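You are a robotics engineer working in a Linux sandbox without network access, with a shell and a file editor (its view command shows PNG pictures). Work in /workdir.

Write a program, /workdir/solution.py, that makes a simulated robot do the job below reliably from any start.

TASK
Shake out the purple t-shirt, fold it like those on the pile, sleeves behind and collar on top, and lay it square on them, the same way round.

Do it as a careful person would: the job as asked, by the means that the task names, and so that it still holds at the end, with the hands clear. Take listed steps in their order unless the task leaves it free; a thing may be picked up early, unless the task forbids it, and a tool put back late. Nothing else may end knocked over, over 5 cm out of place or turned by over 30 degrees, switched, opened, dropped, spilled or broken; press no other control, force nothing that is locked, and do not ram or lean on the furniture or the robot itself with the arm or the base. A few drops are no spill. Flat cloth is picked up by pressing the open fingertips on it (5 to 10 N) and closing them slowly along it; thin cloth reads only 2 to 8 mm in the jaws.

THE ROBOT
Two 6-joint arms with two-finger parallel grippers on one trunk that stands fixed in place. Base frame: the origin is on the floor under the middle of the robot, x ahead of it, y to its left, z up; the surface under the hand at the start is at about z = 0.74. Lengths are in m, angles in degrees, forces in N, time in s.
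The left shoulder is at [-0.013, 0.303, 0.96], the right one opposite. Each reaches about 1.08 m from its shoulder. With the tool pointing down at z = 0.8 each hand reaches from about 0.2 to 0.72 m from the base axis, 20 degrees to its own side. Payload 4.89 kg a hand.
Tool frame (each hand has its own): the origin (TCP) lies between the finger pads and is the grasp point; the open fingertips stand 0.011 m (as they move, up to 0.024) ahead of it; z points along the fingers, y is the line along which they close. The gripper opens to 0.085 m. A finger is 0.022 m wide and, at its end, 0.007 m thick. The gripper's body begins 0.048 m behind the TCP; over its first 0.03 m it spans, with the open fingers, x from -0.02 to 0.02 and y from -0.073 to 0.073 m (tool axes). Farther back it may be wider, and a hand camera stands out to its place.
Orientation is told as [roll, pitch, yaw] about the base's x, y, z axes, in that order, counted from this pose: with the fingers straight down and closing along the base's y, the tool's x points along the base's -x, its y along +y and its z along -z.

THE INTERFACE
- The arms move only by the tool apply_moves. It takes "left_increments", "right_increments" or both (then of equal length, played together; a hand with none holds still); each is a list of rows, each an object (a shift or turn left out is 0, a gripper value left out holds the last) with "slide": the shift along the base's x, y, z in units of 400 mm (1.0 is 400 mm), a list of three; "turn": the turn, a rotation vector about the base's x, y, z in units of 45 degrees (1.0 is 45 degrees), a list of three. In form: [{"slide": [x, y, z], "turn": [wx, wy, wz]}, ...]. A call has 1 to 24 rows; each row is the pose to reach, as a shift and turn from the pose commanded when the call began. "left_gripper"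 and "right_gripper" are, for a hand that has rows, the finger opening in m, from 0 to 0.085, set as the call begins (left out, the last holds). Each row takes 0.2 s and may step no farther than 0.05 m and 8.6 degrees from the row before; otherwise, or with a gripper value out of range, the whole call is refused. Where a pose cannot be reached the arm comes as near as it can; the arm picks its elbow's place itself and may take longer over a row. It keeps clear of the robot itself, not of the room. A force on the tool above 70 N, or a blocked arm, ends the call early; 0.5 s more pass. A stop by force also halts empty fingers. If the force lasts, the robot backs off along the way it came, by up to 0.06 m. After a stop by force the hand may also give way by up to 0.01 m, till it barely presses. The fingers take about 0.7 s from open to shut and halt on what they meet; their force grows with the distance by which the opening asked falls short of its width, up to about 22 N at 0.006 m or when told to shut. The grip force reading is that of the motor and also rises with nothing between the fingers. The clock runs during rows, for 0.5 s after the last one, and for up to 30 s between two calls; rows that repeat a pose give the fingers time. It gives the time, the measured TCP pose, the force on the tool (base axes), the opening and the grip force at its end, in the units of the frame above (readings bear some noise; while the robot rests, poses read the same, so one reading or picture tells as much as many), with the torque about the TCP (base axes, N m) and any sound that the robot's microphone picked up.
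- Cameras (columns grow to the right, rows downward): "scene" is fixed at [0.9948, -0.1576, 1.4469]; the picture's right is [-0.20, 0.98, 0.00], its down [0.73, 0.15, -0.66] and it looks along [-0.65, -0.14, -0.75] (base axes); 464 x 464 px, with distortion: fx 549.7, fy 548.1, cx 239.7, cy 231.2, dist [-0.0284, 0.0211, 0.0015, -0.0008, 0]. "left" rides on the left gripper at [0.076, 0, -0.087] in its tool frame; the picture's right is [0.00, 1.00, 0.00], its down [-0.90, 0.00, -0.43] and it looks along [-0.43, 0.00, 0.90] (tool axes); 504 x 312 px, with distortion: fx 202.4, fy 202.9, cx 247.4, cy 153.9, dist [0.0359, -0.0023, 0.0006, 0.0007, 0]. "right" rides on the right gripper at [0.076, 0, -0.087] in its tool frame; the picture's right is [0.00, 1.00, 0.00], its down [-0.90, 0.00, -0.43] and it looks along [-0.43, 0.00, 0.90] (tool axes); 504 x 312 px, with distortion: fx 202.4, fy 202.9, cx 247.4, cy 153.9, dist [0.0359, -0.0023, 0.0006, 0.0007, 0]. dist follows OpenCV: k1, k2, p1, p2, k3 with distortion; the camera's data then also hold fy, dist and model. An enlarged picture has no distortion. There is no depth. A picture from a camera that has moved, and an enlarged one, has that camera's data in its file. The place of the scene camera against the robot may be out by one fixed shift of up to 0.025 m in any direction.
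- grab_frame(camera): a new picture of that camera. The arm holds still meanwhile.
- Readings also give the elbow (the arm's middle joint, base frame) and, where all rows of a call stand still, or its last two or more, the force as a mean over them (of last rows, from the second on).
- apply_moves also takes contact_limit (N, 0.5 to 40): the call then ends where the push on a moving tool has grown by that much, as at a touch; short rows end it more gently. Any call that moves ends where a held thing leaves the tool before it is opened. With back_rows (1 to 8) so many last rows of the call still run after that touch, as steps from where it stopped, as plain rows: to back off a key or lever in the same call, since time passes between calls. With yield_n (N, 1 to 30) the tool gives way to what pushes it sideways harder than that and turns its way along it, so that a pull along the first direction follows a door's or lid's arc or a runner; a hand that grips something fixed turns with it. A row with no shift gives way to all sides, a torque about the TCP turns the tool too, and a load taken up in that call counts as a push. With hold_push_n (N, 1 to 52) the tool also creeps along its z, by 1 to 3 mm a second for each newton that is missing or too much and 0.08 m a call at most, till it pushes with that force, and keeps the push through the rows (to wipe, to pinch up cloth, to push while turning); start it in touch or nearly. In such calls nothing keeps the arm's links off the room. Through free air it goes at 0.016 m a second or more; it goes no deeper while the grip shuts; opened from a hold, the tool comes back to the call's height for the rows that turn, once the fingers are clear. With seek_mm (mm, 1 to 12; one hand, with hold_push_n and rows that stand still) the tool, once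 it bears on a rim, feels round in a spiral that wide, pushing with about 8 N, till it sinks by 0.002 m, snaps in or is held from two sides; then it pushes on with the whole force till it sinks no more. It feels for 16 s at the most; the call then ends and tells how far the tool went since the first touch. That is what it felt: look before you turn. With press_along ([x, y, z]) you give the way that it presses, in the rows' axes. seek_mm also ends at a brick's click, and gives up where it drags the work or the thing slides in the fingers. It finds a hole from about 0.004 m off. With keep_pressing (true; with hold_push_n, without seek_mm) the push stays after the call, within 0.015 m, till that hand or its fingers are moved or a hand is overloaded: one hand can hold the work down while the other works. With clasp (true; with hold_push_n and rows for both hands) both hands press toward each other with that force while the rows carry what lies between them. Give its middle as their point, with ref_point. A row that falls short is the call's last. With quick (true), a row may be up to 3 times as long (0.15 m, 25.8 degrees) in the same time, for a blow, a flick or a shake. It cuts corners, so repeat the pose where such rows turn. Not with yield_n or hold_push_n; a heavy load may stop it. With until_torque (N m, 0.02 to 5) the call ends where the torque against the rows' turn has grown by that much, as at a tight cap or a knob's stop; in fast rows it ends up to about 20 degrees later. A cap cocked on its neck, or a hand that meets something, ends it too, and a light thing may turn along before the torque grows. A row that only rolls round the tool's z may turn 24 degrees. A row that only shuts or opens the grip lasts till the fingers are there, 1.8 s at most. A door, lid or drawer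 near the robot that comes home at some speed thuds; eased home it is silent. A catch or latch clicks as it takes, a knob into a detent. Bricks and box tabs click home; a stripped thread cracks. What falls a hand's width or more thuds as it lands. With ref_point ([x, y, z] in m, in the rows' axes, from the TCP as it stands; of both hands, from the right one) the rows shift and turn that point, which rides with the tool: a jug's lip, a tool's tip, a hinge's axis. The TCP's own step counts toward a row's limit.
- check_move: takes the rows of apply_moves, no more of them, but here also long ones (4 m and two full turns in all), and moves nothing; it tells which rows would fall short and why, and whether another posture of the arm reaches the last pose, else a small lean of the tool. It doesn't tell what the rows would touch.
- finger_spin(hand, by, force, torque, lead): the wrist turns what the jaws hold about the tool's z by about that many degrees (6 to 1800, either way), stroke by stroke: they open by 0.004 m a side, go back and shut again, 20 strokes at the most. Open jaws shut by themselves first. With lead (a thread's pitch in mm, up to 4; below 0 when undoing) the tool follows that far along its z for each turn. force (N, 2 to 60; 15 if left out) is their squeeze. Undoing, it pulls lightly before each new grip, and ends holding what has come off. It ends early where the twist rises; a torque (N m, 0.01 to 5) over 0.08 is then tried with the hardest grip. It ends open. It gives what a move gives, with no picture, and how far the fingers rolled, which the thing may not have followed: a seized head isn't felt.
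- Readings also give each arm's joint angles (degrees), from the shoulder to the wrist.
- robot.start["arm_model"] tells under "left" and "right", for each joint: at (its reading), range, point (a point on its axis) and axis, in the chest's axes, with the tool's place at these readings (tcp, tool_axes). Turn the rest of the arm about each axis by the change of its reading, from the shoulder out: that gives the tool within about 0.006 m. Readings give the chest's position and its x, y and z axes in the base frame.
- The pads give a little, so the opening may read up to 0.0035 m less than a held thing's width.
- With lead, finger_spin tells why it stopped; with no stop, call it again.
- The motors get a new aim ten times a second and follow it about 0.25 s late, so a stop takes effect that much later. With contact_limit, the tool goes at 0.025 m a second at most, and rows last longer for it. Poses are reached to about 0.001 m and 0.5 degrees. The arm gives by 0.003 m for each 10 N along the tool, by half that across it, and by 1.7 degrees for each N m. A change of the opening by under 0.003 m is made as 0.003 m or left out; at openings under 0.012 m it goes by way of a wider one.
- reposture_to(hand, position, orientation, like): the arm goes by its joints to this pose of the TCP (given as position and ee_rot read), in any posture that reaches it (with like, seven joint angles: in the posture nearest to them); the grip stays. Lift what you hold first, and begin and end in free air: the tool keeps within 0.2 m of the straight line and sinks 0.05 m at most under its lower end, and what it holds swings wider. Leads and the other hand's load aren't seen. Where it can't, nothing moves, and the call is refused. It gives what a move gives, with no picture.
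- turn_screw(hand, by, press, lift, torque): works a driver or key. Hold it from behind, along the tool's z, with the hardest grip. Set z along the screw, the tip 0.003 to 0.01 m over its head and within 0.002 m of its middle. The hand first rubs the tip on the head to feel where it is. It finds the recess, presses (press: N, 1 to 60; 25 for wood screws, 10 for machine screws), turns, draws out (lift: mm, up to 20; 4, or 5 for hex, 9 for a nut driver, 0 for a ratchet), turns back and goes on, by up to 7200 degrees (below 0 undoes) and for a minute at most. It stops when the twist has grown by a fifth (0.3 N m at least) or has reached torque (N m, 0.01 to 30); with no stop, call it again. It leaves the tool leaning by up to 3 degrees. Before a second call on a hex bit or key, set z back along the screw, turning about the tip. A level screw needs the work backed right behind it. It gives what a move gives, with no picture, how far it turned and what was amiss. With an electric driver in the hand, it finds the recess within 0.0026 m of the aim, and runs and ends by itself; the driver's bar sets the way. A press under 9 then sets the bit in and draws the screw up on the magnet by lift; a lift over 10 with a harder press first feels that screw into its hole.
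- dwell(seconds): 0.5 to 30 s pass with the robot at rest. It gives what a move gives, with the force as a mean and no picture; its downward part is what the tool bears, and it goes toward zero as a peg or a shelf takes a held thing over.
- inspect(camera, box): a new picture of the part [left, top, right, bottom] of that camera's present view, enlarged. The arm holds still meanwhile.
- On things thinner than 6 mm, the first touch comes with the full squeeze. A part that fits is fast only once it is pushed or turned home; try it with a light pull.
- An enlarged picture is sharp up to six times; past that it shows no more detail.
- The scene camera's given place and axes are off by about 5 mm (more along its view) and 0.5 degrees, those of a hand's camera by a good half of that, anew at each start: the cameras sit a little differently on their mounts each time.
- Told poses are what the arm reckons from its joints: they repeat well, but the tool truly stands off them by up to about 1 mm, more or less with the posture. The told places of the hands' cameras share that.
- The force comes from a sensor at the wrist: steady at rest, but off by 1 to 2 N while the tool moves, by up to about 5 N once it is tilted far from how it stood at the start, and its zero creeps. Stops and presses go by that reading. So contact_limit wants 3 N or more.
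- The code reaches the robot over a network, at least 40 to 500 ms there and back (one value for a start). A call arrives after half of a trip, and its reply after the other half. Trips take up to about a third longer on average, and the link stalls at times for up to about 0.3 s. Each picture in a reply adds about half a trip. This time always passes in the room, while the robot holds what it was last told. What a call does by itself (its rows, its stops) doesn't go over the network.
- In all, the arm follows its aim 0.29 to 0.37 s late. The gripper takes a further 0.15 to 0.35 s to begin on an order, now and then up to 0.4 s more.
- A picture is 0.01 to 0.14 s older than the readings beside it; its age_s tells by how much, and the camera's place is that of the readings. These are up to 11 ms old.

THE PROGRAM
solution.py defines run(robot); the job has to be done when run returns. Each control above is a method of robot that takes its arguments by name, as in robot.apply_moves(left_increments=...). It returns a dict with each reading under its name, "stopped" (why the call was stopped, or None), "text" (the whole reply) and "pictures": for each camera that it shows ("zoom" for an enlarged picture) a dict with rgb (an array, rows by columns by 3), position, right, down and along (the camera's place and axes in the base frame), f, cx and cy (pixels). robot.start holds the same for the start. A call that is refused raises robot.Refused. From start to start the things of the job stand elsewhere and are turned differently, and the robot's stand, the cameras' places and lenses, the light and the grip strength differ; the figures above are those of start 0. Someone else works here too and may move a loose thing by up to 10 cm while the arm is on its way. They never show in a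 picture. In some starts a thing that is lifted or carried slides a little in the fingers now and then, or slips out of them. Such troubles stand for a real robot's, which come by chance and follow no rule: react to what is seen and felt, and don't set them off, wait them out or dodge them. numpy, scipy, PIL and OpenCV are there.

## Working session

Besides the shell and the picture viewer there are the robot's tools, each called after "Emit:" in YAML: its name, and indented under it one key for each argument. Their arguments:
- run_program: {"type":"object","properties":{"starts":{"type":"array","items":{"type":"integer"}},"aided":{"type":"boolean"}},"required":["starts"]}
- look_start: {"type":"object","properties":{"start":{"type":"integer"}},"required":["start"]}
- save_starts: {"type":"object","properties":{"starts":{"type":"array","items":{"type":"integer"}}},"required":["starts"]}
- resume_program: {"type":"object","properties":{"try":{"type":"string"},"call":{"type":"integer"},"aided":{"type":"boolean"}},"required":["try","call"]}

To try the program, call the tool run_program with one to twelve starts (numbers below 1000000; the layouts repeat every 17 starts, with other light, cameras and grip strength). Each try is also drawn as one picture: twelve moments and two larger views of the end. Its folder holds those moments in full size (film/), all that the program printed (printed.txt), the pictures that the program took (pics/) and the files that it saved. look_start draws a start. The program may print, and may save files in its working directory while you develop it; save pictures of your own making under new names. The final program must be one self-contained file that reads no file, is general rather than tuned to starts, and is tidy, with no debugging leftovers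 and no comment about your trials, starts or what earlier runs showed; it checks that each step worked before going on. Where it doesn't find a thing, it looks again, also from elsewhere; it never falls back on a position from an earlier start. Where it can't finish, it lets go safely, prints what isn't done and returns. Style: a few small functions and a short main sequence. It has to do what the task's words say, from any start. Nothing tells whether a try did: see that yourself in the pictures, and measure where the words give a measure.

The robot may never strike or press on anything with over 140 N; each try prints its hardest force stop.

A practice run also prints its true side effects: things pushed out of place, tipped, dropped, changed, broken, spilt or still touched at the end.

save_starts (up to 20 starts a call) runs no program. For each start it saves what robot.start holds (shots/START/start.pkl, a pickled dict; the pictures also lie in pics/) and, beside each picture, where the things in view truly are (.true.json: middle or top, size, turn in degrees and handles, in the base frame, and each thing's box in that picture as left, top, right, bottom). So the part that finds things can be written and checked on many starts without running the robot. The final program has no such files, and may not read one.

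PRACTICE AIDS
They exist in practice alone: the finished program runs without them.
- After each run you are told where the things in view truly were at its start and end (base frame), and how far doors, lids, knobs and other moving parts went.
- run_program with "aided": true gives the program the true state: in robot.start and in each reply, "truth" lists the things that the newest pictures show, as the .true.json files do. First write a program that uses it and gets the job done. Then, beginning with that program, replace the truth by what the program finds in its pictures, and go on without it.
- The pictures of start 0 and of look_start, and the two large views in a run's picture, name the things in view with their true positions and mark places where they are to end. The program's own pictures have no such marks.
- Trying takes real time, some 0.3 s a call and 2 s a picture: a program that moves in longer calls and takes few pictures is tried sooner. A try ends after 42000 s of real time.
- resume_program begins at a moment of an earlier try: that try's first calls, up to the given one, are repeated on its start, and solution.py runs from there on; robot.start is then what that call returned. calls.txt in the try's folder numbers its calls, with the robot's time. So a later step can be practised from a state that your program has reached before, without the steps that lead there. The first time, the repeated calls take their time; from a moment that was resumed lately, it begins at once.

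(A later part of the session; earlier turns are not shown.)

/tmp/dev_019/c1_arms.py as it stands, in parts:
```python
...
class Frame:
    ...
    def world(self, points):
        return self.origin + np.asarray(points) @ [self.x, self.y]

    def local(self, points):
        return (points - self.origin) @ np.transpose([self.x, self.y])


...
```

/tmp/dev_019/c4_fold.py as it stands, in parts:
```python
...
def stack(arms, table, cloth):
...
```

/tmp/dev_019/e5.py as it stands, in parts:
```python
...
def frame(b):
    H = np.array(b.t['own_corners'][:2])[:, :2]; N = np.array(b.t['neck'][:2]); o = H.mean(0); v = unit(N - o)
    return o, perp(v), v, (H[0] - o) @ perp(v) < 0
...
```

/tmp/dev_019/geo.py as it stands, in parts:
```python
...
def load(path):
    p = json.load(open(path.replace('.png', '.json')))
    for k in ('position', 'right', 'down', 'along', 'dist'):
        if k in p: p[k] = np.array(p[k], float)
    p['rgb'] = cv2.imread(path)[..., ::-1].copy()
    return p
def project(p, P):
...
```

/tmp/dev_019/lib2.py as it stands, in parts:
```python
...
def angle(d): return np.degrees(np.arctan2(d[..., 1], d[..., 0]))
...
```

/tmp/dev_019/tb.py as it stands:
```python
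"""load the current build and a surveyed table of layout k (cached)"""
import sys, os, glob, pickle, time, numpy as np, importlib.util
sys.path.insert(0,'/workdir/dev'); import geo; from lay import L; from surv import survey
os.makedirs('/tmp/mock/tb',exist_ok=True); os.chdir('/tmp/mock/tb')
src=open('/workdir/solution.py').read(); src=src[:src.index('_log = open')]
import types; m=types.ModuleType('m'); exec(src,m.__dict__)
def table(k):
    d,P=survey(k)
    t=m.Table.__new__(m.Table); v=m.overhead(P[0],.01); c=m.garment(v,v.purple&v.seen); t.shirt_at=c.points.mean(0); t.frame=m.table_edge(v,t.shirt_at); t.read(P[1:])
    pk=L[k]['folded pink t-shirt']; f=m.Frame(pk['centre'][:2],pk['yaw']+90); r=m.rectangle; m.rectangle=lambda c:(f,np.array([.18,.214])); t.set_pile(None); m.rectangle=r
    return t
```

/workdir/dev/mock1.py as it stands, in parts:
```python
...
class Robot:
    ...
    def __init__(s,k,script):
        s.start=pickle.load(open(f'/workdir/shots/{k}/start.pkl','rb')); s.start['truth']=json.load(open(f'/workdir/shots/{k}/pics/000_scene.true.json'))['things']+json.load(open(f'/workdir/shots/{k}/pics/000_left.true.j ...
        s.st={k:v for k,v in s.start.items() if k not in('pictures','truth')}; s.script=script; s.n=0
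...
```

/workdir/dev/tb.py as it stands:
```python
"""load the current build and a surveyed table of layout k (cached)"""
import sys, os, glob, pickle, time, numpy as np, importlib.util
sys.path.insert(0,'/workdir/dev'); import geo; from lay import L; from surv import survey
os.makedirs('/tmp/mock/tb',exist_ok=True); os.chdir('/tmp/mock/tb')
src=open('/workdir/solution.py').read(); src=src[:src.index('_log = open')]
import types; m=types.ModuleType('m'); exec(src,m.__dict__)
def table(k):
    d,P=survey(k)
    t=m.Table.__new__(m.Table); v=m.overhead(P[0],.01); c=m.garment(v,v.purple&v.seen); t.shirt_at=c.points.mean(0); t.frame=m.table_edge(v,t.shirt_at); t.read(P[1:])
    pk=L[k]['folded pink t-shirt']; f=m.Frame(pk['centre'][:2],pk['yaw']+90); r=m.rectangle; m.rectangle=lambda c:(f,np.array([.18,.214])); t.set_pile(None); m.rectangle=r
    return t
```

View /workdir/v/a.png

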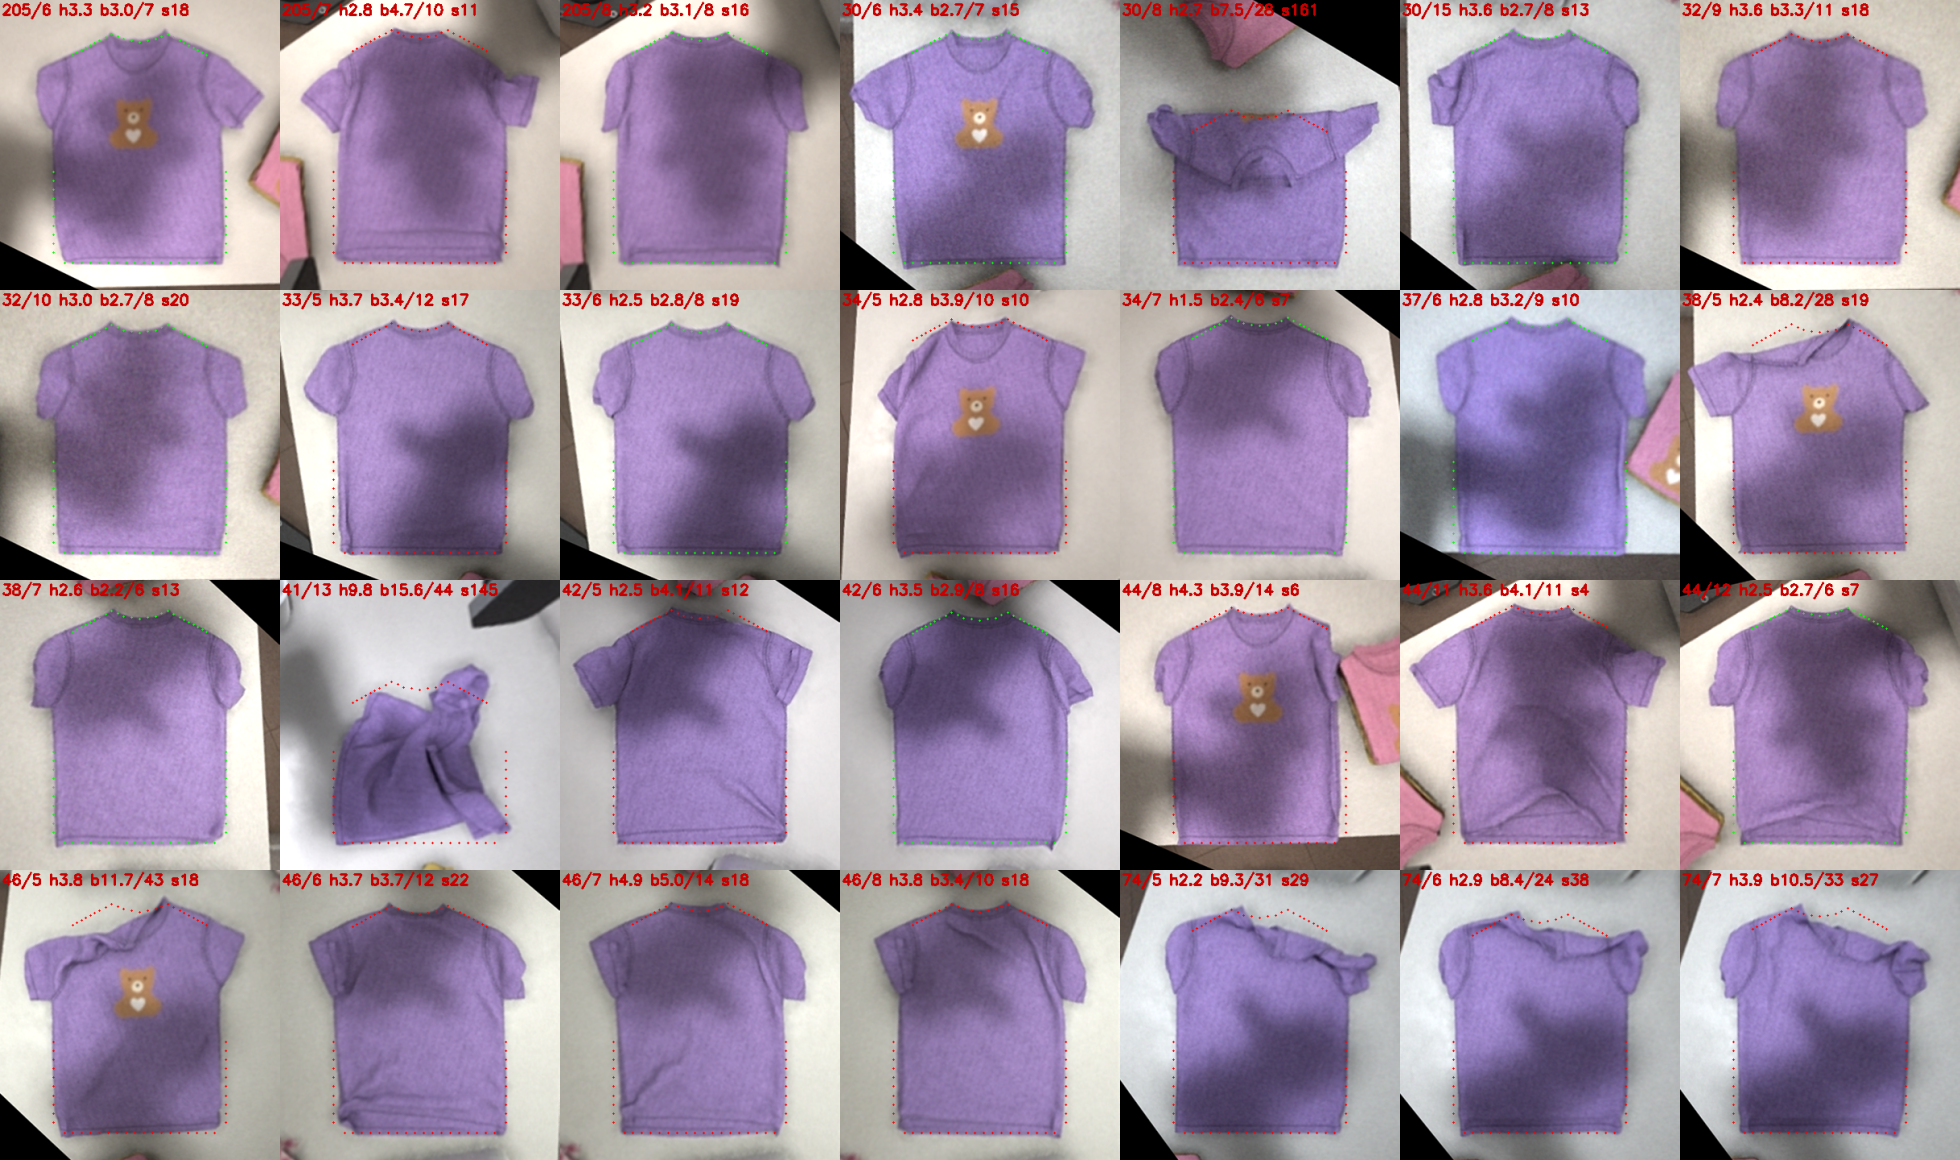

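```bash
cd /workdir; python3 - <<'E'
import glob,collections,numpy as np
D=collections.defaultdict(list)
for f in glob.glob('runs/019_start*/poses.txt'):
    t=0;last=0;prev=None
    for l in open(f):
        w=l.split(); n,c,r=int(w[0]),float(w[1]),int(w[2]); kind=w[3] if w[3][0]!='(' else 'plain'
        key=(kind+('+afterpic' if n-last>1 else ''), 'rows%d'%r if r<5 else 'rows5-12' if r<13 else 'rows13+')
        D[key].append((c-t,r)); t=c; last=n
for k,v in sorted(D.items()):
    v=np.array(v); print(k,len(v),'mean',v[:,0].mean().round(1),'pct',np.percentile(v[:,0],[10,50,90]).round(1),'rows',v[:,1].mean().round(1),'total/12',(v[:,0].sum()/12).round())
E
sed -n 1,24p runs/019_start33/poses.txt | cut -c1-150
```

```text
('hold_push_n', 'rows3') 54 mean 1.4 pct [1.3 1.4 1.5] rows 3.0 total/12 6.0
('hold_push_n', 'rows4') 192 mean 3.4 pct [1.5 2.7 6.4] rows 4.0 total/12 55.0
('hold_push_n', 'rows5-12') 34 mean 1.8 pct [1.7 1.8 2. ] rows 5.0 total/12 5.0
('plain', 'rows1') 159 mean 1.6 pct [1.3 1.6 1.9] rows 1.0 total/12 21.0
('plain', 'rows13+') 234 mean 4.9 pct [3.8 4.9 5.9] rows 20.0 total/12 96.0
('plain', 'rows2') 22 mean 1.2 pct [1.1 1.2 1.4] rows 2.0 total/12 2.0
('plain', 'rows3') 6 mean 1.5 pct [1.3 1.4 1.8] rows 3.0 total/12 1.0
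('plain', 'rows4') 215 mean 1.6 pct [1.5 1.6 1.8] rows 4.0 total/12 29.0
('plain', 'rows5-12') 113 mean 2.2 pct [1.7 1.9 3.2] rows 7.0 total/12 21.0
('plain+afterpic', 'rows13+') 30 mean 7.2 pct [4.5 7.5 8.9] rows 22.0 total/12 18.0
('plain+afterpic', 'rows5-12') 5 mean 3.4 pct [3.1 3.6 3.6] rows 11.0 total/12 1.0
('quick', 'rows13+') 1 mean 4.2 pct [4.2 4.2 4.2] rows 14.0 total/12 0.0
('quick', 'rows5-12') 206 mean 2.6 pct [2.2 2.5 3.2] rows 8.4 total/12 45.0
('quick+afterpic', 'rows13+') 5 mean 6.7 pct [5.6 6.3 7.9] rows 14.4 total/12 3.0
('quick+afterpic', 'rows4') 7 mean 1.9 pct [1.9 1.9 2.1] rows 4.0 total/12 1.0
('quick+afterpic', 'rows5-12') 193 mean 4.1 pct [2.1 4.  5.6] rows 7.7 total/12 66.0
1 2.3 7 quick ('l', [0.44, 0.44, 1.063], [0.0, 0.0, 0.0], 0.0851, [-23.6, -18.0, 0.0, 116.7, 98.7, 90.0, -23.6]) ('r', [0.677, -0.262, 1.243], [0.0, 4
3 4.9 7 quick ('l', [0.44, 0.44, 1.063], [0.0, 0.0, 0.0], 0.0851, [-23.6, -18.0, 0.0, 116.7, 98.7, 90.0, -23.6]) ('r', [0.768, -0.122, 1.243], [10.8, 
5 6.8 5 quick ('l', [0.44, 0.44, 1.063], [0.0, 0.0, 0.0], 0.0851, [-23.7, -18.0, 0.0, 116.6, 98.7, 90.0, -23.7]) ('r', [0.729, -0.235, 1.243], [0.0, 4
7 8.8 5 quick ('l', [0.44, 0.44, 1.063], [0.0, 0.0, 0.0], 0.0851, [-23.7, -18.0, 0.0, 116.7, 98.7, 90.0, -23.6]) ('r', [0.573, -0.39, 1.242], [0.0, 5.
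9 13.2 6 quick ('l', [0.441, 0.44, 1.063], [0.0, 0.0, 0.0], 0.0851, [-23.6, -17.9, 0.0, 116.6, 98.7, 90.0, -23.5]) ('r', [0.425, -0.525, 1.123], [0.0,
11 22.6 7 quick ('l', [0.44, 0.44, 1.063], [0.0, 0.0, 0.0], 0.0851, [-23.6, -18.0, 0.0, 116.7, 98.7, 90.0, -23.6]) ('r', [0.669, -0.234, 1.242], [0.0,
13 26.5 8 quick ('l', [0.44, 0.44, 1.064], [0.0, 0.0, 0.0], 0.0403, [-23.6, -18.0, 0.0, 116.6, 98.6, 90.0, -23.6]) ('r', [0.78, -0.147, 0.878], [0.2, 
14 28.1 4 ('l', [0.44, 0.44, 1.064], [0.0, 0.0, 0.0], 0.0403, [-23.6, -18.0, 0.0, 116.6, 98.6, 90.0, -23.6]) ('r', [0.78, -0.147, 0.781], [0.0, 0.1, -
15 29.8 5 hold_push_n ('l', [0.44, 0.44, 1.064], [0.0, 0.0, 0.0], 0.0403, [-23.6, -18.0, 0.0, 116.6, 98.6, 90.0, -23.6]) ('r', [0.78, -0.147, 0.77], [
16 31.9 4 hold_push_n ('l', [0.44, 0.44, 1.064], [0.0, 0.0, 0.0], 0.0403, [-23.6, -18.0, 0.0, 116.6, 98.6, 90.0, -23.6]) ('r', [0.762, -0.156, 0.77], 
17 36.5 19 ('l', [0.44, 0.44, 1.064], [0.0, 0.0, 0.0], 0.0403, [-23.7, -18.0, 0.0, 116.6, 98.6, 90.0, -23.6]) ('r', [0.686, -0.579, 1.309], [-0.1, -7.
18 39.0 8 quick ('l', [0.44, 0.44, 1.064], [0.0, 0.0, 0.0], 0.0403, [-23.6, -18.0, 0.0, 116.6, 98.6, 90.0, -23.5]) ('r', [0.686, -0.578, 1.314], [-0.1
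19 44.5 24 ('l', [0.44, 0.44, 1.064], [0.0, 0.0, 0.0], 0.0403, [-23.6, -18.0, 0.0, 116.6, 98.6, 90.0, -23.5]) ('r', [0.733, -0.078, 0.784], [0.1, -0.1
20 45.6 2 ('l', [0.44, 0.44, 1.064], [0.0, 0.0, 0.1], 0.0403, [-23.6, -18.0, 0.0, 116.6, 98.6, 90.0, -23.6]) ('r', [0.736, -0.045, 0.776], [-0.1, 0.1,
21 47.2 1 ('l', [0.44, 0.44, 1.064], [0.0, 0.0, 0.0], 0.0403, [-23.6, -18.0, 0.0, 116.6, 98.6, 90.0, -23.6]) ('r', [0.736, -0.044, 0.776], [-0.2, 0.2,
22 48.7 4 ('l', [0.44, 0.44, 1.064], [0.0, 0.0, 0.0], 0.0403, [-23.6, -18.0, 0.0, 116.6, 98.6, 90.0, -23.6]) ('r', [0.736, -0.044, 0.87], [-0.2, 0.2, 
23 50.8 7 quick ('l', [0.44, 0.44, 1.063], [0.0, 0.0, 0.0], 0.0851, [-23.7, -18.0, 0.0, 116.7, 98.7, 90.0, -23.7]) ('r', [0.667, -0.302, 1.243], [0.2,
25 55.2 9 quick ('l', [0.726, -0.036, 0.877], [0.1, 0.1, -11.7], 0.0403, [24.9, 49.3, 0.0, 58.2, 107.4, 90.1, 13.2]) ('r', [0.706, -0.453, 0.878], [-0
26 56.8 4 ('l', [0.727, -0.035, 0.777], [-0.1, -0.2, -11.7], 0.0403, [24.8, 55.3, 0.0, 62.6, 118.0, 90.0, 13.0]) ('r', [0.707, -0.452, 0.777], [0.1, -
27 58.3 4 hold_push_n ('l', [0.727, -0.035, 0.768], [-0.3, -0.2, -11.7], 0.0403, [24.7, 55.9, 0.0, 62.9, 119.1, 89.8, 13.0]) ('r', [0.707, -0.452, 0.7
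28 64.7 4 hold_push_n ('l', [0.724, -0.054, 0.769], [-0.4, -0.3, -11.9], 0.0045, [26.0, 57.0, 0.0, 60.7, 118.1, 89.7, 14.1]) ('r', [0.713, -0.434, 0.7
29 68.2 14 ('l', [0.458, -0.171, 1.149], [0.1, 0.3, 14.9], 0.0045, [45.2, 30.2, 0.0, 50.5, 80.4, 89.8, 60.1]) ('r', [0.603, -0.481, 1.149], [0.2, 0.2,
30 70.7 8 quick ('l', [0.459, -0.171, 1.154], [0.3, -0.1, 14.8], 0.0045, [45.2, 30.4, 0.0, 49.3, 79.6, 90.2, 60.0]) ('r', [0.603, -0.482, 1.153], [0.3
31 75.6 20 ('l', [0.786, -0.002, 0.775], [0.0, 0.0, 15.1], 0.0045, [21.0, 60.1, 0.0, 53.1, 113.2, 90.0, 36.1]) ('r', [0.943, -0.341, 0.775], [-0.2, 0.
```

```bash
cd /workdir/dev; cat > t_wall.py <<'E'
from tb import *
import cv2,re
def w1(j):
    j=np.radians(j); r=.425*np.sin(j[1])+.392*np.sin(j[1]+j[3]); z=.96+.425*np.cos(j[1])+.392*np.cos(j[1]+j[3])
    return np.array([.06+r*np.cos(-j[0]),.42+r*np.sin(-j[0]),z])
for k,js in ((0,[[8.9,64.6,0,36.4],[8,60,0,42.1],[7.2,53.4,0,51.2]]),(4,[[.1,25.3,0,74.2]])):
    t=table(k); print(k,t.frame.origin,t.frame.angle)
    for j in js+[[-23.5,-18,0,116.7]]: p=w1(j); print('  ',p.round(3),t.frame.local(p[:2]).round(3))
ims=[]
for s,k in ((34,0),(38,4),(46,12),(32,15),(44,10),(205,1)):
    t=table(k); p=geo.load(glob.glob(f'/workdir/runs/019_start{s}/p_left.png')[0].replace('p_left','pics/000_left'))
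    print(k,t.frame.origin.round(2),t.frame.angle.round(), t.frame.local(w1([-23.5,-18,0,116.7])[:2]).round(2))
p=geo.load(sorted(glob.glob('/workdir/runs/020_start34/pics/*left.png'))[-1]); t=table(0)
g=np.stack(np.meshgrid(np.arange(1.4,-.2,-.002),np.arange(.4,-1.4,-.002)),-1); uv=np.nan_to_num(geo.project(p,np.dstack([t.frame.world(g),np.zeros(g.shape[:2])]))).astype(np.float32)
im=cv2.remap(p['rgb'],uv[...,0],uv[...,1],cv2.INTER_CUBIC)[...,::-1].copy()
for u in (.5,.6,.7,.8): cv2.line(im,(int((1.4-u)/.002),0),(int((1.4-u)/.002),900),(0,255,0),1)
cv2.line(im,(0,200),(800,200),(0,0,255),1); cv2.imwrite('/workdir/v/a.png',im)
E
python3 t_wall.py
```

```text
0 [ 0.51509247 -0.25885757] -45.30316670042146
   [0.819 0.301 1.068] [ 0.61  -0.184]
   [0.804 0.315 1.09 ] [ 0.609 -0.205]
   [0.775 0.33  1.115] [ 0.599 -0.236]
   [0.295 0.522 1.305] [ 0.393 -0.71 ]
4 [ 0.5425032  -0.23793896] -45.66461286523176
   [0.628 0.419 1.28 ] [ 0.52 -0.41]
   [0.295 0.522 1.305] [ 0.354 -0.717]Traceback (most recent call last):
  File "/workdir/dev/t_wall.py", line 12, in <module>
    print(k,t.frame.origin.round(2),t.frame.angle.round(), t.frame.local(w1([-23.5,-18,0,116.7])[:2]).round(2))
                                    ^^^^^^^^^^^^^^^^^^^
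AttributeError: 'float' object has no attribute 'round'
```

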